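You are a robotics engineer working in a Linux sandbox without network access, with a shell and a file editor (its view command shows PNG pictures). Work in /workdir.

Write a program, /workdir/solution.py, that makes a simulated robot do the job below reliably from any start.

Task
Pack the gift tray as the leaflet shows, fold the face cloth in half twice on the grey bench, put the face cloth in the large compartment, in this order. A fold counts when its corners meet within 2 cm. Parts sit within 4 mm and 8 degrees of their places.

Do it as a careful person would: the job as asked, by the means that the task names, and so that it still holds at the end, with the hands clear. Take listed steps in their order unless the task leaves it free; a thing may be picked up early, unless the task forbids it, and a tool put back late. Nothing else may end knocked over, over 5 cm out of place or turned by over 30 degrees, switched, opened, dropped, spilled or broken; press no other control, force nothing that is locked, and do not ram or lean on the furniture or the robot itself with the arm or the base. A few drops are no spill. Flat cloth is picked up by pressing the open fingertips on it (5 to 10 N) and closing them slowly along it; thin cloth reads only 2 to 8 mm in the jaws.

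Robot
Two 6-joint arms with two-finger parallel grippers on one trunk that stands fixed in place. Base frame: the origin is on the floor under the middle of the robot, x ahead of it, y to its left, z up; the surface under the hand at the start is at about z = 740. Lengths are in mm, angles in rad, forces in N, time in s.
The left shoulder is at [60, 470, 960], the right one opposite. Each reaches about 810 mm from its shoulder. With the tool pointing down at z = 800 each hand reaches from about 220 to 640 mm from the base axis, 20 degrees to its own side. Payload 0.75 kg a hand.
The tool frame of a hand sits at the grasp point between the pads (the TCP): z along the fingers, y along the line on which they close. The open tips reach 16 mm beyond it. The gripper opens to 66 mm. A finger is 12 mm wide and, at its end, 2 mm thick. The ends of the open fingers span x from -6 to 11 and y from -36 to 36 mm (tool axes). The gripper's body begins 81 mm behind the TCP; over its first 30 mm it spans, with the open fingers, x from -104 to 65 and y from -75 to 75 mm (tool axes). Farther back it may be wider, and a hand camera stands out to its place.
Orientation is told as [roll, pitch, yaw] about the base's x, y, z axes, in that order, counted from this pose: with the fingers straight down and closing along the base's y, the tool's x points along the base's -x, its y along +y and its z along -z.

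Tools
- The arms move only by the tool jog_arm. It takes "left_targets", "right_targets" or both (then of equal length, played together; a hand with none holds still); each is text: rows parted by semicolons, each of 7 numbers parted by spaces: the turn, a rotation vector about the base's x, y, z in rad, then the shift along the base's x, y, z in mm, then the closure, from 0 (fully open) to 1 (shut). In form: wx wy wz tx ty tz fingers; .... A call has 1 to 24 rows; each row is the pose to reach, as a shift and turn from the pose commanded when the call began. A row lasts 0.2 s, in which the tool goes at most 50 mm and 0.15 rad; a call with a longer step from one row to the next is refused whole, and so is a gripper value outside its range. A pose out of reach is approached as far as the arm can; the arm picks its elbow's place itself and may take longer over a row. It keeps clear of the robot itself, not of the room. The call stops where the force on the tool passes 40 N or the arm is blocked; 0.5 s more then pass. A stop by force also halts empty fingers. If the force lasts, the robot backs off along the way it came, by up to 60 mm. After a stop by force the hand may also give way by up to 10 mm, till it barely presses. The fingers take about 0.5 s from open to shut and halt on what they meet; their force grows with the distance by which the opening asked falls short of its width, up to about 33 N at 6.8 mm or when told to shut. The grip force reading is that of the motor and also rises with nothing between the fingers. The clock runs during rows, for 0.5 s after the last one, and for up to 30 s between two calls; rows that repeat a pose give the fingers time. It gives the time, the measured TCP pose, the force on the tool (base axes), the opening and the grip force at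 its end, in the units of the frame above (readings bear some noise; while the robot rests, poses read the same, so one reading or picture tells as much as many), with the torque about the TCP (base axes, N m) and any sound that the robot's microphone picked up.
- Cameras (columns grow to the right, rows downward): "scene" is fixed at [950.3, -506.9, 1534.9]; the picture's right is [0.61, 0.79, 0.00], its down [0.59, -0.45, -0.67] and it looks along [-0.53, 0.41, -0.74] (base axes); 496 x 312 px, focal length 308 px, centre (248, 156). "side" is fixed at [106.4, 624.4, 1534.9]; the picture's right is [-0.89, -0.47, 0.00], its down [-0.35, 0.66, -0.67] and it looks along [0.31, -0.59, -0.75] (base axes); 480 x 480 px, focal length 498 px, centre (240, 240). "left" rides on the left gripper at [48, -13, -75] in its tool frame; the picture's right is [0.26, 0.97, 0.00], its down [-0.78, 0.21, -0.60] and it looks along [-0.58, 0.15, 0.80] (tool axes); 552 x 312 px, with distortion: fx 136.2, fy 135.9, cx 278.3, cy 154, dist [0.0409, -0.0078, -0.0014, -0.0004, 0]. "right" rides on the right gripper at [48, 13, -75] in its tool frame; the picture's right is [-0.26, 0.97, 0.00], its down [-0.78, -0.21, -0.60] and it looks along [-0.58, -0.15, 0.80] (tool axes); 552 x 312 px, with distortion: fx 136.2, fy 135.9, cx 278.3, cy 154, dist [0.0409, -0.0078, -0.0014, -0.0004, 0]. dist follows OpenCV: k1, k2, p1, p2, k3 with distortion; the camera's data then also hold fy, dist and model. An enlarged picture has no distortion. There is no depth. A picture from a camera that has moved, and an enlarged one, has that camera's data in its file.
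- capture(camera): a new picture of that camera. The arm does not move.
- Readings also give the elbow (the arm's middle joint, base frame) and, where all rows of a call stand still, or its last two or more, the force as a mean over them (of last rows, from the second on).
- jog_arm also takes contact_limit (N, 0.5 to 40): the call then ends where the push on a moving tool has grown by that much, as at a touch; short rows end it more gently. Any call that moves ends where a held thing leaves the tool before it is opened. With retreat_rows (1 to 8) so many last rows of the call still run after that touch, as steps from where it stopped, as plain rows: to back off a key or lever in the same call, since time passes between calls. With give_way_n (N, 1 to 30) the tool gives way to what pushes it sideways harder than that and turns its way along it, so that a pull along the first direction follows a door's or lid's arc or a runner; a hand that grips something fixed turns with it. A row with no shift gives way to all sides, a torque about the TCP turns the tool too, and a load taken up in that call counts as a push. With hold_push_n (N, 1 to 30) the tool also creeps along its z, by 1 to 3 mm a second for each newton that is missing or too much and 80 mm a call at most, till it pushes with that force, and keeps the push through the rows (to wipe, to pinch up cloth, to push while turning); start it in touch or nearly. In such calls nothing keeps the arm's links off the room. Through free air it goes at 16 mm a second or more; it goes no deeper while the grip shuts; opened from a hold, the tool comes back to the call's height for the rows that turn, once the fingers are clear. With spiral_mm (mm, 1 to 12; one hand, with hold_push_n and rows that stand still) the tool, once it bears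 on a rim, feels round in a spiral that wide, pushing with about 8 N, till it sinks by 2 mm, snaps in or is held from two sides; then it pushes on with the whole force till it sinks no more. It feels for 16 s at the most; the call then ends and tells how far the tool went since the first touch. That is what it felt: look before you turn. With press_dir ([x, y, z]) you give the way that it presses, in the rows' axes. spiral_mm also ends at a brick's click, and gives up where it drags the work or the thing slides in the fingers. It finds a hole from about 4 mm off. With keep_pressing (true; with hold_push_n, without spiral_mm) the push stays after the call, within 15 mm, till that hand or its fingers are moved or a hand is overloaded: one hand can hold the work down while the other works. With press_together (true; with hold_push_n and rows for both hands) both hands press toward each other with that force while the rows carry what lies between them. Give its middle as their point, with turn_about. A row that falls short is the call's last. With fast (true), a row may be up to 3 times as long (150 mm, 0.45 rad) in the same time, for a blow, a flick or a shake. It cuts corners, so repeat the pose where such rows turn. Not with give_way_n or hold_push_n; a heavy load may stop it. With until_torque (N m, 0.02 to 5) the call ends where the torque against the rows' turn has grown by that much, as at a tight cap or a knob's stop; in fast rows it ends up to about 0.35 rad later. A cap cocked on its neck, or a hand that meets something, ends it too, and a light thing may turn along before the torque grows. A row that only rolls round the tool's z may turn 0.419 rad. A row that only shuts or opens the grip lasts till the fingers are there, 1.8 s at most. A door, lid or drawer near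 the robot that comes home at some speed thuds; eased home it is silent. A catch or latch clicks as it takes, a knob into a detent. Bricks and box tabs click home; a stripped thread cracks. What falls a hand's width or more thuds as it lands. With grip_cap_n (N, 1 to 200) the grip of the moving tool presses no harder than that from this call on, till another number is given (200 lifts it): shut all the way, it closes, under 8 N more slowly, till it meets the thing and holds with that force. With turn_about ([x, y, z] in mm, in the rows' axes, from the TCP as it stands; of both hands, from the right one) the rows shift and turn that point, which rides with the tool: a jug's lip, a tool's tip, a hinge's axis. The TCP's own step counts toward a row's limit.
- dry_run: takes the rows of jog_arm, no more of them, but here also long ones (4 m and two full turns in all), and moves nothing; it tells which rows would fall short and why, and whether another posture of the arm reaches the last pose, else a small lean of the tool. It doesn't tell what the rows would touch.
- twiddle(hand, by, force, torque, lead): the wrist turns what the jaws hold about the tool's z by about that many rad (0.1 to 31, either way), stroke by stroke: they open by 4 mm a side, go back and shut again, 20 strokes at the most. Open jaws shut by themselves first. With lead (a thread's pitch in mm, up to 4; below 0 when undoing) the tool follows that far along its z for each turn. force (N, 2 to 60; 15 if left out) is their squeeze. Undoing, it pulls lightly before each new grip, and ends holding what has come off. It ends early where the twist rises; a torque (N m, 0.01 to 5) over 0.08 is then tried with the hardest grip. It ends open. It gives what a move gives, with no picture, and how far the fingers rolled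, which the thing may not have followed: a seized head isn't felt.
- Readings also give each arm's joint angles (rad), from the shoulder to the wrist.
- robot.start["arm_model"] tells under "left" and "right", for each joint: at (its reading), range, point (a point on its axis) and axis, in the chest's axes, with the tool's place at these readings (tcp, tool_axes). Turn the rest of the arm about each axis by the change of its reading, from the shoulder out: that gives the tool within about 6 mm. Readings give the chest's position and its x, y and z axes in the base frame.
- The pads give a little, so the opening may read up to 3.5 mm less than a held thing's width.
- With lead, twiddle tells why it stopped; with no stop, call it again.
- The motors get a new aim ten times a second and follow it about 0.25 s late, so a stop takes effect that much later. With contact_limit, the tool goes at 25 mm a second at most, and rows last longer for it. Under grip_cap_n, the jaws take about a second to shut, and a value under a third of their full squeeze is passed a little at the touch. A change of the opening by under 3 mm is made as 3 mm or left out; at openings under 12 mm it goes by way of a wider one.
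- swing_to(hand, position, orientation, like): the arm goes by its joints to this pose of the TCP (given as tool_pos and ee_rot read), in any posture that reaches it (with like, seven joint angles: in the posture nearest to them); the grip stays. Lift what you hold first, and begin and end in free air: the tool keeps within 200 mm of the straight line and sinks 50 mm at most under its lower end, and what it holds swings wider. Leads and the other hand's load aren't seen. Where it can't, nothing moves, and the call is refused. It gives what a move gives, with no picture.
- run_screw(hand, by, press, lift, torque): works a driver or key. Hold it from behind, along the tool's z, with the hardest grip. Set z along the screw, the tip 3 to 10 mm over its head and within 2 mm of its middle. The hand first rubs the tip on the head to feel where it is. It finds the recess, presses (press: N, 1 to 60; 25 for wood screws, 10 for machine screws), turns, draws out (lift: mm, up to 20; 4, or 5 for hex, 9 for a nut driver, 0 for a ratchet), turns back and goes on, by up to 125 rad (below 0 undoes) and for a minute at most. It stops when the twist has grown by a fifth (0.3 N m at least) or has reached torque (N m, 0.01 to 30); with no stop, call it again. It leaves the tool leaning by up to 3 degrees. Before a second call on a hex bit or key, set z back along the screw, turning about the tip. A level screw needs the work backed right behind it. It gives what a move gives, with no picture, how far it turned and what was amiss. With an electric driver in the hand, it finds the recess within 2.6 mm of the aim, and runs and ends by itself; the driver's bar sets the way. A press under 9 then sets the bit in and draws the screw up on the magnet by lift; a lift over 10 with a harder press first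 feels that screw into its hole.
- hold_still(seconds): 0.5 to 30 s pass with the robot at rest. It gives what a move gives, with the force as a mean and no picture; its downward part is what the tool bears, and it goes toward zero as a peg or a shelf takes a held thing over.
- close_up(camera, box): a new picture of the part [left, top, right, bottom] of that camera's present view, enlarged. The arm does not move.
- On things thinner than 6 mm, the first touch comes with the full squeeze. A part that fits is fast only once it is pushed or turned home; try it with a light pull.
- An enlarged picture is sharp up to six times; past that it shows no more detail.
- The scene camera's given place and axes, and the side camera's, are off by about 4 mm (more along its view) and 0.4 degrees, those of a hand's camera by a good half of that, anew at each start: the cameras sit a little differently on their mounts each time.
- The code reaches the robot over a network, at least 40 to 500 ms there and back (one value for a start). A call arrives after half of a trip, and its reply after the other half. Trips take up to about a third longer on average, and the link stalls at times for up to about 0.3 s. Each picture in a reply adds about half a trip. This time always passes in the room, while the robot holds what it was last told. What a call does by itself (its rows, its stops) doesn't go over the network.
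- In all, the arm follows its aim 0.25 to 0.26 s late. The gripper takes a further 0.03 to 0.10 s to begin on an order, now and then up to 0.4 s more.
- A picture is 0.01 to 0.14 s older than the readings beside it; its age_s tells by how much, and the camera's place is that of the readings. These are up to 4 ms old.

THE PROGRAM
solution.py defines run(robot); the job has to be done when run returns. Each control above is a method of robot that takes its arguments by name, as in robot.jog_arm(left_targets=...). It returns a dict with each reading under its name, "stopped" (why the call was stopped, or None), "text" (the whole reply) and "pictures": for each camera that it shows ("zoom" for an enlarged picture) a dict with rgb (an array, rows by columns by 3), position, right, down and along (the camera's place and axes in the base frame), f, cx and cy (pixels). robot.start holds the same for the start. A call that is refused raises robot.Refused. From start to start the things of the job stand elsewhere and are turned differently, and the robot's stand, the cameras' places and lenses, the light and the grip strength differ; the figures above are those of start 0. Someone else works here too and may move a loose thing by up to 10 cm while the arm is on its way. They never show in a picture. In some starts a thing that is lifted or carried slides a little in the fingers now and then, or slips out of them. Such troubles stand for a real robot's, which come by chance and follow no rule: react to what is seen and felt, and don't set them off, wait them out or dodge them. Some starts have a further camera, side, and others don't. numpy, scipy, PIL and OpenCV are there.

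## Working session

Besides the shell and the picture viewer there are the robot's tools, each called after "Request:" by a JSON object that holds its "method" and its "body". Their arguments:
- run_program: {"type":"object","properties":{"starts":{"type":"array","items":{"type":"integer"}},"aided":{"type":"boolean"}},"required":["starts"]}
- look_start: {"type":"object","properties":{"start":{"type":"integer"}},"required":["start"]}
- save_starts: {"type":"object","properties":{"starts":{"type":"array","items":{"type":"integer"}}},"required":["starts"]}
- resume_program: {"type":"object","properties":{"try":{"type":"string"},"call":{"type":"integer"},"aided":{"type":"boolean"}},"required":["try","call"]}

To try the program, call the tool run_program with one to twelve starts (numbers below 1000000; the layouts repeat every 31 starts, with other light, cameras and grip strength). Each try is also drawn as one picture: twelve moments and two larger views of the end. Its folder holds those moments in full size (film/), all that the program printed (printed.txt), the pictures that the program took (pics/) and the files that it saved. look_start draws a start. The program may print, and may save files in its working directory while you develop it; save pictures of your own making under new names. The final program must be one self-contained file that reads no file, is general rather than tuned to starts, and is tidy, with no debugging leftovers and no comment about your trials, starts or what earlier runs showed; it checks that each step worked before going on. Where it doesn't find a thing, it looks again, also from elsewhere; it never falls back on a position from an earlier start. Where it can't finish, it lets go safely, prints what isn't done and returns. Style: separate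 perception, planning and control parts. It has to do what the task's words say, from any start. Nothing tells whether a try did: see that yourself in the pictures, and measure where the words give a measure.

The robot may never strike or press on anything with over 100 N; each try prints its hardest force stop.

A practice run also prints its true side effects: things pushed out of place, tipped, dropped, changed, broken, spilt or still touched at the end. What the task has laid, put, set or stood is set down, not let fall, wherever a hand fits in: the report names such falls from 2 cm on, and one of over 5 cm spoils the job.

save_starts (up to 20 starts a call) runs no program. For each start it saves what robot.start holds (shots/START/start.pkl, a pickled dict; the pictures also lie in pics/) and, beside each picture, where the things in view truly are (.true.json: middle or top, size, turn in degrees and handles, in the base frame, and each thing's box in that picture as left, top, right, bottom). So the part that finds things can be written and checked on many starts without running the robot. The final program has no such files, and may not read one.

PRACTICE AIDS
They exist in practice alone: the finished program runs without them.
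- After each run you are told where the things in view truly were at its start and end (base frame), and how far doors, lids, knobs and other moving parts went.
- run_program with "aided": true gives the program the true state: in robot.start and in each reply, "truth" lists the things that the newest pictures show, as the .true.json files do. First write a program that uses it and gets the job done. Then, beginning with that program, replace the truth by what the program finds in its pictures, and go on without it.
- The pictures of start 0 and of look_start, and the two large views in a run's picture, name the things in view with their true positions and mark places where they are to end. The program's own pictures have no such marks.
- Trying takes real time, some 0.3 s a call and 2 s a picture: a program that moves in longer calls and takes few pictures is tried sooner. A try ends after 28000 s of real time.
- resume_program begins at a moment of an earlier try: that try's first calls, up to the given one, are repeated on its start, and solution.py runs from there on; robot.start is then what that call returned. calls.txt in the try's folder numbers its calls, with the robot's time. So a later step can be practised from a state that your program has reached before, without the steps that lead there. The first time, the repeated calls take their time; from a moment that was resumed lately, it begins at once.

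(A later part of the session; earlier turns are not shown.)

View /workdir/tmp/m.png

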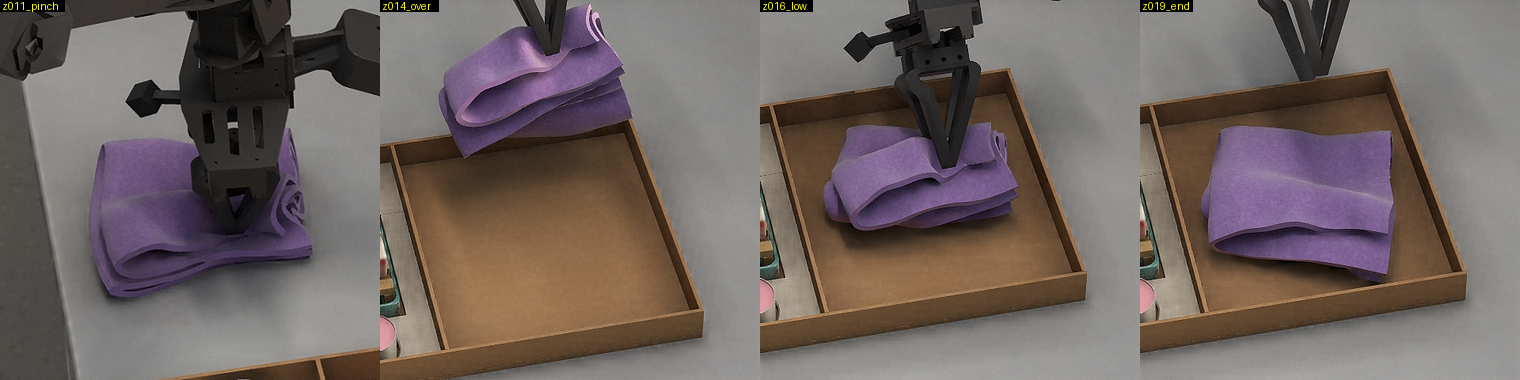

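```bash
cd /workdir; ls; ls src tools exp; wc -l src/*; cat tools/final.sh tools/mkc.sh
```

```text
__pycache__
an
exp
pics
runs
shots
solution.py
src
start0
tmp
tools
exp:
_state.py
base.py
c1.py
c2.py
c3.py
c4.py
c5.py
ck.py
dbg.py
e1.py
e2.py
e3.py
e4.py
e5.py
f1.py
f2.py
f3.py
g1.py
p1.py
p2.py
res.py
spy2.py

src:
a_geometry.py
b_models.py
c_perception.py
c_perception2.py
d_planning.py
d_planning2.py
e_control.py
f_packing.py
g_folding.py
z_main.py

tools:
final.sh
mk.sh
mkc.sh
mkx.sh
mont.py
sh2.sh
show.sh
state.py
  180 src/a_geometry.py
   68 src/b_models.py
  410 src/c_perception.py
   63 src/c_perception2.py
  136 src/d_planning.py
   65 src/d_planning2.py
  145 src/e_control.py
  417 src/f_packing.py
  316 src/g_folding.py
   16 src/z_main.py
 1816 total
#!/bin/sh
cd /workdir; cat src/*.py | grep -v '#D$' | grep -v '^ *self\.log("' > ${1:-solution.py}; python3 -m py_compile ${1:-solution.py}
#!/bin/sh
cd /workdir
python3 - <<'PY'
import glob,pickle,zlib,base64,os
out=[]
for f in sorted(glob.glob('runs/*/ck_*.pkl'))[-150:]:
    d=pickle.load(open(f,'rb')); d['run']=f.split('/')[1]; out.append(d)
open('tmp/_cks.py','w').write('\nCKS=%r\n'%base64.b64encode(zlib.compress(pickle.dumps(out[::-1]))).decode())
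PY
cat src/*.py exp/dbg.py exp/spy2.py tmp/_cks.py exp/ck.py "$@" > solution.py; python3 -m py_compile solution.py
```

```bash
cd /workdir; cat src/g_folding.py src/d_planning2.py src/z_main.py
```

```text
class Folder:
    """Folds the cloth twice and lays it in the tray."""

    HEM, INSIDE, HOLD, RIDGE = 16.0, 8.0, 24.0, 55.0

    def __init__(self, cell):
        self.cell, self.world, self.eyes, self.motion = cell, cell.world, cell.eyes, cell.motion
        self.hands = (cell.right, cell.left)
        self.folds, self.trails, self.centre = 0, 0, None

    def log(self, tag):  #D
        pass  #D
  #D
    def run(self):
        """Looks the cloth over before each step, and starts anew where it does not lie as it should."""
        for _ in range(24):
            outline = self.look_over() if self.folds else None
            self.log("STATE%d" % self.folds)
            if self.folds and not is_folded(outline, self.folds):
                self.folds = 0
                self.loosen()
            if self.folds == 0:
                done = self.take_hem(self.find_hem()) and self.fold_once()
            elif self.folds == 1:
                done = self.fold_twice(outline.box()[0])
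            elif in_compartment(outline, self.world.place_of(self.cell.tray)):
                return
            else:
                done = self.stow(*outline.box())
            if done:
                self.folds = min(self.folds + 1, 2)
            else:
                self.log("FAILED")
                self.let_go()
        raise Trouble("the face cloth did not stay folded")

    @property
    def site(self):
        """Where the middle of the once folded cloth's open edge is to lie."""
        return np.array([self.cell.front + 135, max(40.0, self.world.outline_points(self.cell.tray)[:, 1].max() + 205)])

    def outline(self, hand, centre, radius, layers=1):
        view = self.eyes.look(hand.name, np.r_[centre, BENCH] + ring(radius, 0))
        return ClothOutline(view, self.world.camera(view), centre, radius, BENCH + LAYER * (layers + 0.5) / 2)

    def corner_near(self, hand, expected, radius, layers=1, arm=30):
        """The corner that the hand sees nearest to the expected one, or None."""
        found = [corner for corner in self.outline(hand, expected.place, radius + 60, layers).corners(arm, 2.5 + layers)
                 if norm(corner.place - expected.place) < radius and abs(wrap(corner.yaw - expected.yaw)) < 0.7]
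        print("  near", hand.name, expected.place, [(c.place, np.degrees(c.yaw), c.flaw) for c in found])  #D
        return min(found, key=lambda corner: norm(corner.place - expected.place) / 10 + corner.flaw, default=None)

    def locate(self):
        """The middle of the cloth, looked for from more places until it is seen."""
        cell = self.cell
        plan = Plan(WORK_AREA[0] - 60, WORK_AREA[1] + 60, 6.0)
        for number in range(4):
            poses = {hand: lookouts(hand.name)[number if number < 3 or hand is cell.right else 0] for hand in self.hands}
            for hand in self.hands[::-1]:
                if number:
                    cell.travel(hand, poses[hand])
                else:
                    cell.rest(hand)
            mask = covered_bench(self.world, [self.eyes.look(name) for name in HANDS], plan, ["purple"])
            if mask.sum() * plan.cell ** 2 > 6000:
                return np.median(plan.places[mask], axis=0)
        raise Trouble("the face cloth was not found")

    def survey(self, hand, centre, layers=1, yaw=None):
        """The cloth's whole outline as a hand sees it from above."""
        self.cell.rest(*[other for other in self.hands if other is not hand])
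        pose = viewpoint(hand.arm, centre, 250, yaw)
        self.cell.travel(hand, reachable(hand.arm, pose + np.r_[25 * tool_frame(pose)[:3, 0], 0, 0, 0]), Hand.WIDEST)
        return self.outline(hand, centre, 230, layers)

    def look_over(self):
        """The folded cloth's outline as the hand that is to take it next sees it."""
        cell = self.cell
        hand, yaw = (cell.left, np.pi) if self.folds == 1 else (cell.right, 0.0)
        if self.folds == 2:
            cell.rest(cell.left)
            cell.look_at_tray()
        for attempt in range(3):
            outline = self.survey(hand, self.centre, 2 * self.folds, yaw)
            print("  box", outline.area, outline.area > 6000 and outline.box()[1], outline.clear.mean())  #D
            seen = outline.points.mean(axis=0) if outline.area > 6000 else self.locate()
            moved, self.centre = norm(seen - self.centre), seen
            if moved < 35 and (attempt or is_folded(outline, self.folds)):
                break
        return outline

    def pinch(self, hand, pose, gap, heights=(-4.0, -8.0, -12.0)):
        """Presses the open fingertips on the cloth and closes them along it. Tells whether they hold it."""
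        self.motion.set_jaws({hand: gap})
        for height in heights:
            if self.motion.follow({hand: [np.r_[pose[:2], BENCH + height, pose[3:]]]}, step=8, press=True):
                return False
            self.log("down")
            if hand.pose[2] - BENCH - height > 4.5:
                break
        self.motion.set_jaws({hand: 0.0}, rows=8)
        self.motion.set_jaws({hand: 0.0})
        self.log("pinched")
        return self.holding(hand)

    @staticmethod
    def holding(*hands):
        return all(1.2 < hand.opening < 40 and hand.gap == 0 for hand in hands)

    def release(self, *hands, gap=30.0, rows=5):
        self.motion.set_jaws({hand: gap for hand in hands}, rows=rows)
        self.log("open")
        self.motion.follow({hand: [raised(hand.pose, 25), reachable(hand.arm, raised(hand.pose, 70))] for hand in hands},
                           step=14)
        self.log("free")

    def let_go(self):
        """Frees the hands after a step that failed. Cloth that hangs from a hand is laid down first."""
        for hand in sorted(self.hands, key=self.holding):
            if self.holding(hand) and hand.pose[2] > BENCH + 45:
                if self.folds == 0 and not self.holding(*self.hands):
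                    self.trail(hand)
                    continue
                holders = [other for other in self.hands if self.holding(other)]
                self.motion.follow({other: [reachable(other.arm, raised(other.pose, BENCH + 30 - other.pose[2]))]
                                    for other in holders}, step=14)
            if hand.gap < 20 or hand.pose[2] < BENCH + 60:
                self.release(hand, gap=45.0)

    def take_edge(self, hand, corner, side, layers, back, gap):
        """Pinches the side edge by a corner, having looked at it from high and from close above."""
        def pose(height, back=back):
            return edge_pose(hand.arm, corner, side, self.INSIDE, back, BENCH + height, 0.12)

        for height, radius in ((120, 110), (38 + LAYER * layers, 25)):
            self.cell.travel(hand, pose(height, min(back, 25)), Hand.WIDEST)
            corner = self.corner_near(hand, corner, radius, layers)
            if corner is None:
                return False
        self.cell.go(hand, [pose(30 + LAYER * layers), pose(18 + LAYER * layers)], step=12, gaps={hand: gap})
        self.motion.settle({hand: pose(18 + LAYER * layers)}, 2.0)
        held = self.pinch(hand, pose(0), gap)
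        print("  miss", pose(0) - hand.pose)  #D
        return held

    def take_heap(self, place, gap):
        """Pinches the cloth at a place with the hand that reaches it best, and returns that hand."""
        cell = self.cell
        poses = {hand: best_pose(hand.arm, place, BENCH + 12, hand.arm.bearing(place) + np.array([0, -0.5, 0.5]),
                                 cell.far, hand.pose) for hand in self.hands}
        hand = min(self.hands, key=lambda hand: poses[hand][1])
        cell.rest(*[other for other in self.hands if other is not hand])
        cell.travel(hand, raised(poses[hand][0], 70), Hand.WIDEST)
        self.pinch(hand, poses[hand][0], gap, (12.0, 4.0, -4.0, -8.0))
        return hand

    def drag(self, grip, shift, turned):
        """Grips the cloth at a place and slides it over the bench."""
        hand = self.take_heap(grip, Hand.WIDEST)
        if self.holding(hand):
            here = hand.pose
            end = make_pose(here[:2] + shift, here[2] + 2, here[3] + turned, here[4:])
            self.cell.go(hand, [reachable(hand.arm, end)], step=16)
            self.log("dragged")
        self.release(hand, gap=60.0)

    def trail(self, hand):
        """Lets the cloth hang from one hand and draws it out on the bench."""
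        first, last = trail_ends(hand.name, self.site, self.trails)
        self.trails += 1
        self.cell.rest(*[other for other in self.hands if other is not hand])
        here = hand.pose

        def pose(place, height):
            return reachable(hand.arm, make_pose(place, BENCH + height, here[3]))

        self.cell.go(hand, [pose(here[:2], max(200, here[2] - BENCH)), pose(here[:2], 380), pose(first, 380)], step=30)
        self.log("hung")
        self.cell.go(hand, [pose(first, 345), pose(first + 0.85 * (last - first), 70), pose(last, 22)], step=22)
        self.log("trailed")
        self.release(hand, gap=45.0)

    def loosen(self):
        """Takes the cloth up and draws it out, so that other parts of it show."""
        hand = self.take_heap(self.locate(), 44.0)
        if self.holding(hand):
            self.trail(hand)
        else:
            self.release(hand, gap=45.0)

    def find_hem(self):
        """Brings two neighbouring corners to where the hands can take them, and returns them."""
        goal = self.site + [35, 0]
        for _ in range(10):
            centre = self.locate()
            outlines = [self.survey(hand, centre) for hand in self.hands[::-1]]
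            pair = corner_pair([outline.corners() for outline in outlines])
            print("pair", [[(c.place, np.degrees(c.yaw), c.flaw) for c in cs] for cs in [o.corners() for o in outlines] + [pair or []]])  #D
            self.log("pair")
            if pair is None:
                self.loosen()
                continue
            line, middle = pair[1].place - pair[0].place, (pair[0].place + pair[1].place) / 2
            turned = wrap(np.pi / 2 - angle_of(line))
            if norm(middle - goal) < 60 and abs(turned) < 0.45:
                return pair
            grip = middle + 72 * heading(angle_of(line) + np.pi / 2)
            turned = np.clip(turned, -1.3, 1.3)
            self.drag(grip, goal + 72 * heading(angle_of(line) + turned + np.pi / 2) - grip, turned)
        raise Trouble("the face cloth could not be laid out")

    def take_hem(self, pair):
        """Pinches both ends of a hem."""
        right, left = self.hands
        self.cell.rest(left)
        if not self.take_edge(right, pair[0], -1, 1, self.HEM, 36.0):
            return False
        aside = reachable(right.arm, make_pose(right.pose, BENCH + 22, np.pi, (0, 0.5)))
        self.cell.go(right, [raised(right.pose, 14), aside])
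        self.log("aside")
        return self.holding(right) and self.take_edge(left, pair[1], 1, 1, self.HEM, 36.0) and self.holding(right)

    def spread(self, ends, width, *stations, step=18):
        """Moves both hands with the hem through stations (back from the ends, height, lean forward)."""
        middle, line = (ends[0] + ends[1]) / 2, unit(ends[1] - ends[0])
        backward = angle_of(line) + np.pi / 2
        paths = {hand: [reachable(hand.arm, make_pose(
            middle + OWN_SIDE[hand.name] * (width / 2 - self.HOLD) * line + back * heading(backward), BENCH + height,
            backward, -0.25 * OWN_SIDE[hand.name] * line - lean * heading(backward))) for back, height, lean in stations]
            for hand in self.hands}
        stopped = self.motion.follow(paths, step=step)
        self.log("spread")
        return not stopped and self.holding(*self.hands)

    def fold_once(self):
        """Hangs the cloth from the held hem, lays its lower half on the bench and the hem on the opposite one.

        The upper half is laid a little to the right: in the second fold the outer layer takes the longer way.
        """
        self.log("HEM")
        width = CLOTH - 8
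        lower = [Corner(self.site + [0, side * CLOTH / 2], yaw) for side, yaw in ((-1, np.pi / 2), (1, np.pi))]
        ends = [corner.place for corner in lower]
        if not (self.spread(ends, width - 35, (-15, 130, 0.1), step=25)
                and self.spread(ends, width, (-30, 325, 0.2), (-57, 305, 0.2), step=25)
                and self.spread(ends, width, (-7, 250, 0.2), (83, 190, 0.2), (150, 120, 0.2), (110, 120, 0.2),
                                (60, 85, 0.25))):
            return False
        for station, radius in (((self.HEM + 12, 45, 0.1), 70), ((self.HEM, 17, 0.0), 30)):
            lower = [self.corner_near(hand, corner, radius, arm=26) or corner for hand, corner in zip(self.hands, lower)]
            width = min(norm(lower[1].place - lower[0].place), CLOTH + 12) - 4
            if not self.spread([corner.place + [0, -14] for corner in lower], width, station, step=12):
                return False
        self.release(*self.hands)
        self.centre = (lower[0].place + lower[1].place) / 2 - [CLOTH / 4, 0]
        return True

    def fold_twice(self, corners):
        """Lays the left end of the once folded cloth on its right end."""
        hand, back = self.cell.left, CLOTH / 4
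        if not self.take_edge(hand, corners[1], 1, 2, back, 40.0):
            return False
        start, end = hand.pose, corners[0]

        def over(share, height):
            goal = end.at(27, back)
            yaw = start[3] + share * wrap(end.yaw + np.pi / 2 - start[3])
            return reachable(hand.arm, make_pose(start[:2] + share * (goal - start[:2]), BENCH + height, yaw))

        for stations, radius in ((((0.05, 60), (0.25, 102), (0.5, 118)), 45), (((0.8, 92),), 20), (((0.95, 55), (1, 26)), 0)):
            moved = self.cell.go(hand, [over(*station) for station in stations], step=13)
            self.log("arc")
            if not (moved and self.holding(hand)):
                return False
            if radius:
                end = self.corner_near(hand, end, radius, 2) or end
        self.motion.settle({hand: over(1, 26)}, 3.0, 1)
        self.release(hand)
        self.centre = end.at(back, back)
        return True

    def stow(self, corners, sides):
        """Pinches a ridge in all four layers near their open end, and lays the stack in the large compartment.

        The hand tilts that end up while it draws the other one out flat on the tray's floor.
        """
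        cell, hand, corner = self.cell, self.cell.right, corners[0]
        above = reachable(hand.arm, make_pose(corner.at(self.RIDGE, self.RIDGE), BENCH + 55, corner.yaw - np.pi / 2))
        cell.travel(hand, above, Hand.WIDEST)
        self.motion.settle({hand: above}, 2.0)
        if not self.corner_near(hand, corner, 16, 4):
            print("  STACK CORNER NOT SEEN")  #D
        if not self.pinch(hand, above, Hand.WIDEST, (0.0, -4.0, -8.0)) or hand.opening < 11:
            return False
        tray = self.world.place_of(cell.tray)
        start = level_frame(*hand.pose[:2], BENCH, hand.pose[3])
        end = tray @ frame(LARGE_COMPARTMENT + [sides[0] / 2 - self.RIDGE, self.RIDGE - sides[1] / 2, 0])

        def poses(place, *stations):
            return [reachable(hand.arm, make_pose(place[:2, 3] + aside * place[:2, 1], BENCH + height, yaw_of(place),
                                                  -lean * place[:2, 1])) for aside, height, lean in stations]

        for path, step in ((poses(start, (10, 50, 0.33), (25, 135, 0.55)), 12), (poses(end, (62, 130, 0.55)), 22),
                           (poses(end, (62, 90, 0.55), (45, 68, 0.55), (18, 52, 0.55), (-10, 44, 0.55)), 10)):
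            moved = cell.go(hand, path, step=step)
            self.log("stow")
            self.centre = hand.pose[:2]
            if not (moved and self.holding(hand)):
                return False
        self.motion.follow({hand: poses(end, (-2, 26, 0.25), (3, 12, 0), (3, 2, 0))}, step=8, press=True)
        self.log("laid")
        self.release(hand, gap=Hand.WIDEST, rows=8)
        self.centre = apply(tray, LARGE_COMPARTMENT)[:2]
        return True


CLOTH = 272.0
LAYER = 6.0
OWN_SIDE = {"left": 1, "right": -1}


def reachable(arm, pose):
    """The pose, leaned away from the shoulder as far as it takes to reach it."""
    away = np.r_[0, 0, 0, 0, 0.02 * heading(arm.bearing(pose))]
    while arm.stretch(pose) > REACH and norm(pose[4:]) < 1:
        pose = pose + away
    return turned_near(pose, arm)


def corner_pair(seen):
    """Of the corners seen from two places, the likeliest two ends of one hem, anticlockwise; or None.

    A corner that lies on the bench shows at the same place from both; the tip of a raised fold does not.
    """
    corners = [Corner(corner.place, corner.yaw, corner.flaw + 4) for corner in seen[0] + seen[1]]
    for first, second in itertools.product(*seen):
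        apart = norm(first.place - second.place)
        if apart < 16:
            corners.append(Corner((first.place + second.place) / 2, first.yaw + wrap(second.yaw - first.yaw) / 2,
                                  (first.flaw + second.flaw) / 2 + (apart / 8) ** 2))
    choices = []
    for first, second in itertools.permutations(corners, 2):
        line = second.place - first.place
        bends = abs(wrap(np.array([first.yaw, second.yaw - np.pi / 2]) - angle_of(line)))
        if 140 < norm(line) < CLOTH + 25 and bends.max() < 1.25:
            cost = first.flaw + second.flaw + max(0.0, CLOTH - 25 - norm(line)) / 20 + (bends ** 2).sum()
            choices.append((cost + abs(wrap(angle_of(line) - np.pi / 2)) / 2, first, second))
    return min(choices, key=lambda choice: choice[0])[1:] if choices else None


def edge_pose(arm, corner, side, inside, back, z, lean):
    """A pose by the left (side 1) or right (side -1) end of a hem that closes along it, the camera beyond it.

    It lies inside from the side edge and back from the hem, and leans inward.
    """
    inward, backward = corner.yaw + np.pi / 2 * np.array([side > 0, side < 0])
    place = corner.place + inside * heading(inward) + back * heading(backward)
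    return reachable(arm, make_pose(place, z, backward, lean * heading(inward)))


def trail_ends(hand, site, number):
    """Where a hanging cloth first touches the bench, and where the hand ends that draws it out."""
    ways = ([((-40, 330), (30, -30)), ((-80, 130), (190, 90)), ((30, -10), (-20, 350))] if hand == "left"
            else [((-80, -40), (170, -90))])
    return site + np.array(ways[number % len(ways)])


def is_folded(outline, folds):
    """Whether the outline is that of the cloth with all its corners together after so many folds."""
    if outline.area < 6000:
        return False
    sides = outline.box()[1]
    excess = sides - (CLOTH / 2, CLOTH / folds)
    return outline.area > 0.88 * sides.prod() and -10 < excess.min() and (excess < (17, 26 if folds == 1 else 21)).all()


def in_compartment(outline, tray):
    local = apply(inverse(tray), np.c_[outline.points, np.full(len(outline.points), BENCH)]) - LARGE_COMPARTMENT
    return bool((abs(local[:, :2]) < COMPARTMENT_SIZE / 2 + 3).all())


def run(robot):
    cell = Cell(robot)
    packer, folder = Packer(cell), Folder(cell)
    steps = [("finding the tray", cell.survey_tray), ("packing the tray", packer.run),
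             ("folding the face cloth and laying it in the large compartment", folder.run),
             ("checking the packed parts", packer.run)]
    try:
        cell.calibrate_cameras()
        while steps:
            steps[0][1]()
            steps.pop(0)
    except (Trouble, robot.Refused) as trouble:
        print("Not done: %s (%s)." % ("; ".join(name for name, _ in steps), trouble))
    cell.withdraw()
```

```bash
cd /workdir; cat src/f_packing.py
```

```text
# ========================================================================= the job

class Cell:
    """The robot with its picture of the world, and the skills that both parts of the job use."""

    def __init__(self, robot):
        self.world = World(robot.start)
        self.eyes = Eyes(robot, self.world)
        self.motion = Motion(robot, self.world)
        self.left, self.right = (self.motion.hands[name] for name in HANDS)
        self.tray = Thing(TRAY)

    @property
    def front(self):
        """The least x at which the bench is known to bear."""
        return self.world.outline_points(self.tray)[:, 0].min() - 10

    @property
    def far(self):
        return self.world.outline_points(self.tray)[:, 0].max()

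    def go(self, hand, path, **options):
        stopped = self.motion.follow({hand: path}, **options)
        if stopped and "left the tool" not in stopped:
            self.motion.follow({hand: [raised(hand.pose, 40)]})
        return not stopped

    def travel(self, hand, pose, gap=None):
        """Takes an empty hand to a pose, high enough to pass over everything."""
        here = hand.pose
        path = [pose]
        if norm(pose[:2] - here[:2]) > 60 or abs(pose[3] - here[3]) > 0.5:
            path = [raised(end, max(0.0, TRAVEL_Z - end[2])) for end in (here, pose)] + path
        return self.go(hand, path, gaps={hand: hand.gap if gap is None else gap})

    def rest(self, *hands):
        for hand in hands:
            if norm(hand.pose[:3] - RESTING[hand.name][:3]) > 30 or norm(hand.pose[3:] - RESTING[hand.name][3:]) > 0.15:
                self.travel(hand, RESTING[hand.name])

    def calibrate_cameras(self):
        """Finds how each hand's camera sits on its mount from where the fingertips show."""
        for hand in (self.left, self.right):
            tips = apply(hand.tool, np.vstack(finger_pieces(hand.opening)))
            self.world.update(self.eyes.look(hand.name, tips), [Thing(FINGERS)], 4.5)

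    def search(self, things, others=()):
        """Finds the things on the bench, looking from more places until all are clearly seen."""
        found = {thing.shape: [] for thing in things}
        taken = [self.world.place_of(other)[:2, 3] for other in others if other.base is not None]
        hands = (self.right, self.left) if TRAY in found else (self.left, self.right)
        stations = [(hand, lookouts(hand.name)[k]) for ks in ((0, 1), (2, 3)) for hand in hands for k in ks]
        for number, (hand, pose) in enumerate([*stations[:4], (None, None), *stations[4:]]):
            if hand:
                self.rest(self.left if hand is self.right else self.right)
                self.travel(hand, pose, Hand.WIDEST)
            view = self.eyes.look(hand.name if hand else "scene")
            for shape, best in found.items():
                for sighting in sightings(view, self.world.camera(view), shape, *WORK_AREA):
                    if shape is TRAY or not (self.in_tray(sighting[1]) or any(norm(sighting[1] - p) < 40 for p in taken)):
                        best.append(sighting)
            chosen = choose_sightings(things, found)
            if number % 2 and all(thing in chosen and chosen[thing][0] > CLEAR_SCORE[thing.shape] for thing in things):
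                break
        for thing, (_, place, yaw) in chosen.items():
            self.world.lay(thing, place, yaw, 30)
        missing = [thing.shape.name for thing in things if thing not in chosen]
        if missing:
            raise Trouble("not found: " + ", ".join(missing))

    def in_tray(self, place, margin=10):
        local = apply(inverse(self.world.place_of(self.tray)), np.array([*place, BENCH]))
        return bool((abs(local[:2]) < TRAY.size[:2] / 2 + margin).all())

    def resight(self, hand, thing, radius, others=()):
        """Finds a thing anew near where it was, from where the hand is."""
        place = self.world.place_of(thing)[:3, 3]
        view = self.eyes.look(hand.name, place + ring(radius + thing.shape.size[0] / 2, 0))
        rivals = [self.world.place_of(other)[:2, 3] for other in [*others, *self.tray.contents]
                  if other.shape.colours == thing.shape.colours]
        found = sightings(view, self.world.camera(view), thing.shape, place[:2] - radius, place[:2] + radius)
        for score, spot, yaw in sorted(found, key=lambda s: norm(s[1] - place[:2]) / 400 - s[0]):
            if any(norm(spot - rival) < 30 for rival in rivals):
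                continue
            if (thing is self.tray or not self.in_tray(spot)) and self.world.update_at(view, thing, spot, yaw):
                return True
            if (thing is not self.tray and self.in_tray(spot, thing.shape.size[0] / 2) and self.in_tray(place[:2], 120)
                    and self.world.update_at(view, thing, spot, yaw, level=False)):
                return True
        return False

    def set_down(self, hand):
        """Lowers what a hand holds till it bears on something, and lets go."""
        self.motion.follow({hand: [raised(hand.pose, BENCH + 4 - hand.pose[2])]}, step=10, contact_limit=6)
        self.motion.set_jaws({hand: Hand.WIDEST}, rows=4)
        self.go(hand, [raised(hand.pose, 60)], step=20)

    def withdraw(self):
        """Sets down whatever the hands still hold, and takes them clear."""
        for hand in (self.right, self.left):
            if hand.gap == 0 and hand.opening > 1.2:
                self.set_down(hand)
            self.rest(hand)

    def look_at_tray(self, x=-40, z=210, yaw=0.0):
        """Measures the tray's place anew from above it. Tells whether it was seen."""
        tray = self.world.place_of(self.tray)
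        place = apply(tray, np.array([x, 0, 0]))
        self.travel(self.right, turned_near(make_pose(place, BENCH + z, yaw_of(tray) + yaw), self.right.arm), Hand.WIDEST)
        return self.resight(self.right, self.tray, 110)

    def survey_tray(self):
        """Finds the tray, and learns the right arm's errors from two views of it."""
        for _ in range(3):
            self.search([self.tray])
            if self.look_at_tray() and self.look_at_tray(-60, 130, np.pi / 2):
                return
        raise Trouble("the tray was not found")


CLEAR_SCORE = {TRAY: 0.6, DISH: 0.6, RACK: 0.8, SOAP: 0.72, LIGHT: 0.86}


def choose_sightings(things, found):
    """Gives each thing its best sighting, no two at one place."""
    chosen = {}
    ranked = sorted(((shape, sighting) for shape, group in found.items() for sighting in group),
                    key=lambda entry: CLEAR_SCORE[entry[0]] - entry[1][0])
    for shape, sighting in ranked:
        waiting = [thing for thing in things if thing.shape is shape and thing not in chosen]
        if waiting and all(norm(sighting[1] - other[1]) > 45 for other in chosen.values()):
            chosen[waiting[0]] = sighting
    return chosen


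class Packer:
    """Puts the five parts in the tray."""

    def __init__(self, cell):
        self.cell, self.world, self.eyes, self.motion = cell, cell.world, cell.eyes, cell.motion
        self.parts = [Thing(shape) for shape in (DISH, RACK, SOAP, LIGHT, LIGHT)]
        self.packed = cell.tray.contents
        self.clutter = self.tall = np.zeros((0, 3))

    def goal(self, part):
        """Where the leaflet has the part. Stacked parts share out the play of the one beneath them."""
        index = self.parts.index(part)
        y, z = ((0, TRAY_FLOOR), (0, 7.0), (0, 30.0), (-WELLS_Y, TRAY_FLOOR), (WELLS_Y, TRAY_FLOOR))[index]
        place = np.array([WELLS_X, y])
        if part.shape in (RACK, SOAP):
            place = (place + self.packed[self.parts[index - 1]][:2, 3]) / 2
        return self.world.place_of(self.cell.tray) @ level_frame(*place, z, np.pi / 2)

    def others(self, part):
        return [other for other in self.parts if other is not part and other not in self.packed]

    def run(self):
        """Packs the parts that are not in their places, until a look over the tray shows them all there."""
        for _ in range(3):
            waiting = [part for part in self.parts if part not in self.packed]
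            if waiting:
                self.cell.search(waiting)
            for part in waiting:
                if not any(self.pack(part) for _ in range(7)):
                    raise Trouble("the %s is not in its place" % part.shape.name)
            if self.review():
                return
        raise Trouble("the parts do not stay in their places")

    def review(self):
        """Looks whether the parts that show from above are still in their places."""
        self.cell.rest(self.cell.left)
        self.cell.look_at_tray(-75, 130, 0.0)
        for part in self.parts[2:]:
            del self.packed[part]
            if not (self.inspect(part) and self.in_place(part, 4.5)):
                print("REVIEW FAILED", part.shape.name)  #D
                self.recover(self.cell.right, part)
                self.cell.look_at_tray(-75, 130, 0.0)
        return len(self.packed) == len(self.parts)

    def pack(self, part):
        """One attempt to bring the part from where it is to its place."""
        cell = self.cell
        if not self.holds(cell.right, part):
            if not cell.in_tray(self.world.place_of(part)[:2, 3]):
                self.map_bench(part)
            costs = {hand: self.grasp(hand, part)[1] for hand in (cell.left, cell.right)}
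            if costs[cell.right] > max(0.45, costs[cell.left]):
                cell.rest(cell.right)
                if not (self.take(cell.left, part) and self.relay(part)):
                    return self.recover(cell.left, part)
            cell.rest(cell.left)
            if not self.take(cell.right, part):
                return self.recover(cell.right, part)
        if not self.insert(part):
            return not self.holds(cell.right, part) and self.recover(cell.right, part)
        return self.in_place(part) if self.inspect(part) else self.recover(cell.right, part)

    def recover(self, hand, part):
        """Looks for a part that is not where it was thought to be. Tells whether it happens to sit in its place."""
        print("LOST", part.shape.name, hand.pose, hand.opening)  #D
        cell, last = self.cell, self.world.place_of(part)
        if self.holds(hand, part):
            cell.set_down(hand)
        self.world.lay(part, last[:2, 3], yaw_of(last), 30)
        self.motion.set_jaws({hand: Hand.WIDEST})
        cell.go(hand, [raised(hand.pose, 40)])
        for turned in (0, np.pi / 2):
            cell.travel(hand, viewpoint(hand.arm, last[:2, 3], 180, hand.arm.bearing(last[:2, 3]) + turned))
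            if cell.resight(hand, part, 130, self.others(part)):
                near = norm(self.world.place_of(part)[:2, 3] - self.goal(part)[:2, 3]) < 8
                return near and hand is cell.right and self.inspect(part) and self.in_place(part)
        cell.search([part], self.others(part))
        return False

    def cramped(self, part):
        place = self.world.place_of(part)
        return self.cell.in_tray(place[:2, 3]) or tilt_of(place) > 0.08

    def grasp(self, hand, part):
        """The pose in which the hand takes the part, its strain and the gap to come with."""
        shape, place = part.shape, self.world.place_of(part)
        gap = min(shape.size[1] + (10 if self.cramped(part) else 18), Hand.WIDEST)
        if not self.cramped(part):
            return *grasp_pose(hand.arm, shape, place, self.cell.far, hand.pose), gap
        rims = [apply(spot, rim(*other.shape.size)) for other, spot in self.packed.items()]
        obstacles = apply(self.world.place_of(self.cell.tray), np.vstack([TRAY_WALLS, *rims]))
        return *cramped_grasp(hand.arm, shape, place, gap, obstacles), gap

    def map_bench(self, part):
        """Notes what lies between the arms, and what is too tall to carry things over."""
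        self.cell.rest(self.cell.left, self.cell.right)
        views = [self.eyes.look(name) for name in HANDS]
        plan = Plan((WORK_AREA[0][0], -330), (640, 330), 6.0)
        cloth = plan.places[covered_bench(self.world, views, plan, ["purple"])]
        clutter = plan.places[covered_bench(self.world, views, plan, ["purple", "pink", "teal", "brown"])]
        own = self.world.place_of(part)[:2, 3]
        clutter = np.vstack([clutter[norm(clutter - own) > norm(part.shape.size[:2]) / 2 + 8], cloth])
        self.clutter = np.c_[clutter, np.full(len(clutter), BENCH)]
        self.tall = np.c_[cloth, np.full(len(cloth), BENCH + 58)][::3]

    def line_up(self, hand, target, measure, within):
        """Brings the hand to a pose that each new picture tells more exactly, coming from above."""
        for attempt in range(7):
            pose = target()
            miss = pose - hand.pose
            print("  line", miss)  #D
            far_off = norm(miss[:2]) > 6.5 or not -5 < miss[2] < 3.5 or norm(miss[4:]) > 0.06
            if attempt and not far_off and max(norm(miss[:2]), 80 * abs(miss[3])) < within * (1 + attempt / 5):
                break
            if norm(miss[:2]) > 45:
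                self.cell.travel(hand, raised(pose, 45))
            if far_off and not self.cell.go(hand, [raised(pose, 16), pose], step=12):
                return False
            self.motion.settle({hand: pose}, within * 0.8)
            if not measure():
                return False
        return True

    def take(self, hand, part):
        """Grips the part, having looked at it from high and from close above."""
        shape, world, cell = part.shape, self.world, self.cell
        clearance = shape.size[2] - GRIP_HEIGHT[shape] + 14

        def grasp(above=0.0):
            pose, cost, _ = self.grasp(hand, part)
            if np.isinf(cost):
                raise Trouble("the %s is out of reach" % shape.name)
            return pose + np.r_[above * world.place_of(part)[:3, 2], 0, 0, 0]

        def measure():
            view = self.eyes.look(hand.name, world.outline_points(part))
            return world.update(view, [part], 6) or cell.resight(hand, part, 60, self.others(part))

        cell.travel(hand, drawn_back(grasp(), 115), Hand.WIDEST)
        if not ((self.cramped(part) and measure()) or cell.resight(hand, part, 110, self.others(part))):
            return False
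        if not self.line_up(hand, lambda: grasp(clearance), measure, 1.6):
            return False
        pose, down = grasp(), -world.place_of(part)[:3, 2]
        self.motion.set_jaws({hand: self.grasp(hand, part)[2]})
        if self.motion.sink(hand, (pose - hand.pose)[:3] @ down, 2.5, down):
            return False
        print("  down", hand.name, shape.name, pose - hand.pose)  #D
        self.motion.settle({hand: pose}, 2.0, 1)
        self.motion.set_jaws({hand: 0.0})
        print("  shut", pose - hand.pose, hand.opening)  #D
        self.note_held(hand, part)
        return self.holds(hand, part)

    def holds(self, hand, part):
        return part.holder == hand.name and abs(hand.opening - part.shape.size[1] + 1.5) < 5

    def note_held(self, hand, part):
        """Counts the part's place from the tool, whose jaws have centred it."""
        held = inverse(hand.tool) @ self.world.place_of(part)
        across = np.array([0.0, 1.0, 0.0])
        upright = unit(held[:3, 2] * [1, 0, 1])
        held = frame(held[:3, 3] * [1, 0, 1], np.array([np.cross(across, upright), across, upright]).T)
        self.world.put(part, held, [3.0, 0.8, 3.0, 0.02, 0.06, 0.015], hand.name)

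    def let_go(self, hand, part):
        place = self.world.place_of(part)
        self.motion.set_jaws({hand: min(part.shape.size[1] + 14, Hand.WIDEST)}, rows=3)
        self.world.lay(part, place[:2, 3], yaw_of(place), 3.0)
        self.cell.go(hand, [raised(hand.pose, 30), drawn_back(raised(hand.pose, 30), 40)], step=20)

    def held(self, hand, part):
        return inverse(hand.tool) @ self.world.place_of(part)

    def check_hold(self, hand, part, over_tray=False):
        """Measures how the part sits in the fingers, and where the hand is over the tray."""
        if not self.holds(hand, part):
            return False
        world, tray = self.world, self.cell.tray
        points = world.outline_points(part)
        if over_tray:
            points = np.vstack([points, points.mean(axis=0) + ring(85, -10)])
        view = self.eyes.look(hand.name, points)
        for doubt in (1.0, 5.0, 12.0):
            world.put(part, self.held(hand, part), [1.5 * doubt, 0.6, 1.2 * doubt, 0.015, 0.025 * doubt, 0.012], hand.name)
            if world.update(view, [part], 4 + doubt):
                break
        else:
            print("  hold not seen")  #D
            world.put(part, self.held(hand, part), [1.5, 0.6, 1.2, 0.015, 0.025, 0.012], hand.name)
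        if over_tray and not world.update(view, [part, tray], 6, least=0.35):
            print("  tray not seen")  #D
            here = hand.pose
            self.cell.go(hand, [raised(here, 45)], step=15)
            found = self.cell.resight(hand, tray, 120)
            print("  resight", found)  #D
        return self.holds(hand, part)

    def carry(self, hand, part, end):
        """Lifts the part and carries it low to above the end pose."""
        start = hand.pose
        lift = start[2] - self.world.place_of(part)[2, 3]
        tray = self.world.place_of(self.cell.tray)
        stack = [apply(tray @ place, other.shape.body) for other, place in self.packed.items() if other.shape is SOAP]
        path = carry_path(start, end, lift, np.vstack([self.tall, *stack]), part.shape.size[0] / 2 + 12, self.cell.front)
        return self.cell.go(hand, path, step=30)

    def relay(self, part):
        """Sets the part that the left hand holds down where the right hand can take it."""
        cell, hand = self.cell, self.cell.left
        if not (cell.go(hand, [raised(hand.pose, 20)], step=10) and self.check_hold(hand, part)):
            return False
        goal = relay_goal(hand.arm, cell.right.arm, part.shape, self.held(hand, part), self.clutter, cell.front)
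        if not (self.carry(hand, part, placing_pose(hand.arm, self.held(hand, part), goal, (0, np.pi)))
                and self.check_hold(hand, part)):
            return False
        pose = placing_pose(hand.arm, self.held(hand, part), goal, (0, np.pi))
        if not cell.go(hand, [raised(pose, 14)], step=12) or self.motion.sink(hand, hand.pose[2] - pose[2], 3.5):
            return False
        print("relay", goal[:3, 3], pose - hand.pose)  #D
        self.let_go(hand, part)
        return cell.resight(hand, part, 40, self.others(part))

    def insert(self, part):
        """Lowers the part that the right hand holds into its place."""
        cell, hand = self.cell, self.cell.right
        depth = SEAT_DEPTH[part.shape]

        def target(above=0.0):
            return raised(placing_pose(hand.arm, self.held(hand, part), self.goal(part), (0, np.pi)), above)

        def measure():
            return self.check_hold(hand, part, over_tray=True)

        if not (cell.go(hand, [raised(hand.pose, 20)], step=10) and self.check_hold(hand, part)
                and self.carry(hand, part, target()) and measure()):
            return False
        for attempt in range(3):
            if not self.line_up(hand, lambda: target(depth + 6), measure, 0.8):
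                return False
            pose = target(RELEASE_HEIGHT[part.shape])
            self.motion.sink(hand, hand.pose[2] - pose[2], 2.5)
            self.world.jostled(cell.tray)
            print("  in", pose - hand.pose)  #D
            if hand.pose[2] - pose[2] < 3.0:
                break
            if attempt == 2:
                self.motion.set_jaws({hand: 0.0}, rows=4, hold_push_n=8, spiral_mm=5)
                print("  spiral", pose - hand.pose)  #D
            elif not (cell.go(hand, [target(depth + 20)], step=12) and measure()):
                return False
        self.motion.settle({hand: pose}, 1.2, 1)
        print("  end", pose - hand.pose)  #D
        self.let_go(hand, part)
        return True

    def inspect(self, part):
        """Measures a part that should be in its place. Tells whether it is seen there or thereabouts."""
        view = self.eyes.look("right", self.goal(part)[:3, 3] + ring(90, 0))
        for doubt in (1.0, 3.0):
            self.world.put(part, self.goal(part), doubt * np.array([3, 3, 2, 0.04, 0.04, 0.06]),
                           sunk=SEAT_DEPTH[part.shape])
            if self.world.update(view, [part, self.cell.tray], 4 * doubt, least=0.35):
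                return True
        return False

    def in_place(self, part, within=3.0):
        """Whether the part sits level in its place; if so, it counts as packed."""
        place = self.world.place_of(part)
        off = inverse(self.goal(part)) @ place
        highest = apply(off, part.shape.body * [1, 1, 0])[:, 2].max()
        print("seated", off[:3, 3], np.degrees(turn_vector(off[:3, :3])), highest)  #D
        if norm(off[:2, 3]) > within or highest > (4.5 if part.shape is DISH else 6.0):
            return False
        if part.shape is not LIGHT and abs(yaw_of(off)) > 0.1:
            return False
        self.packed[part] = inverse(self.world.place_of(self.cell.tray)) @ place
        return True
```

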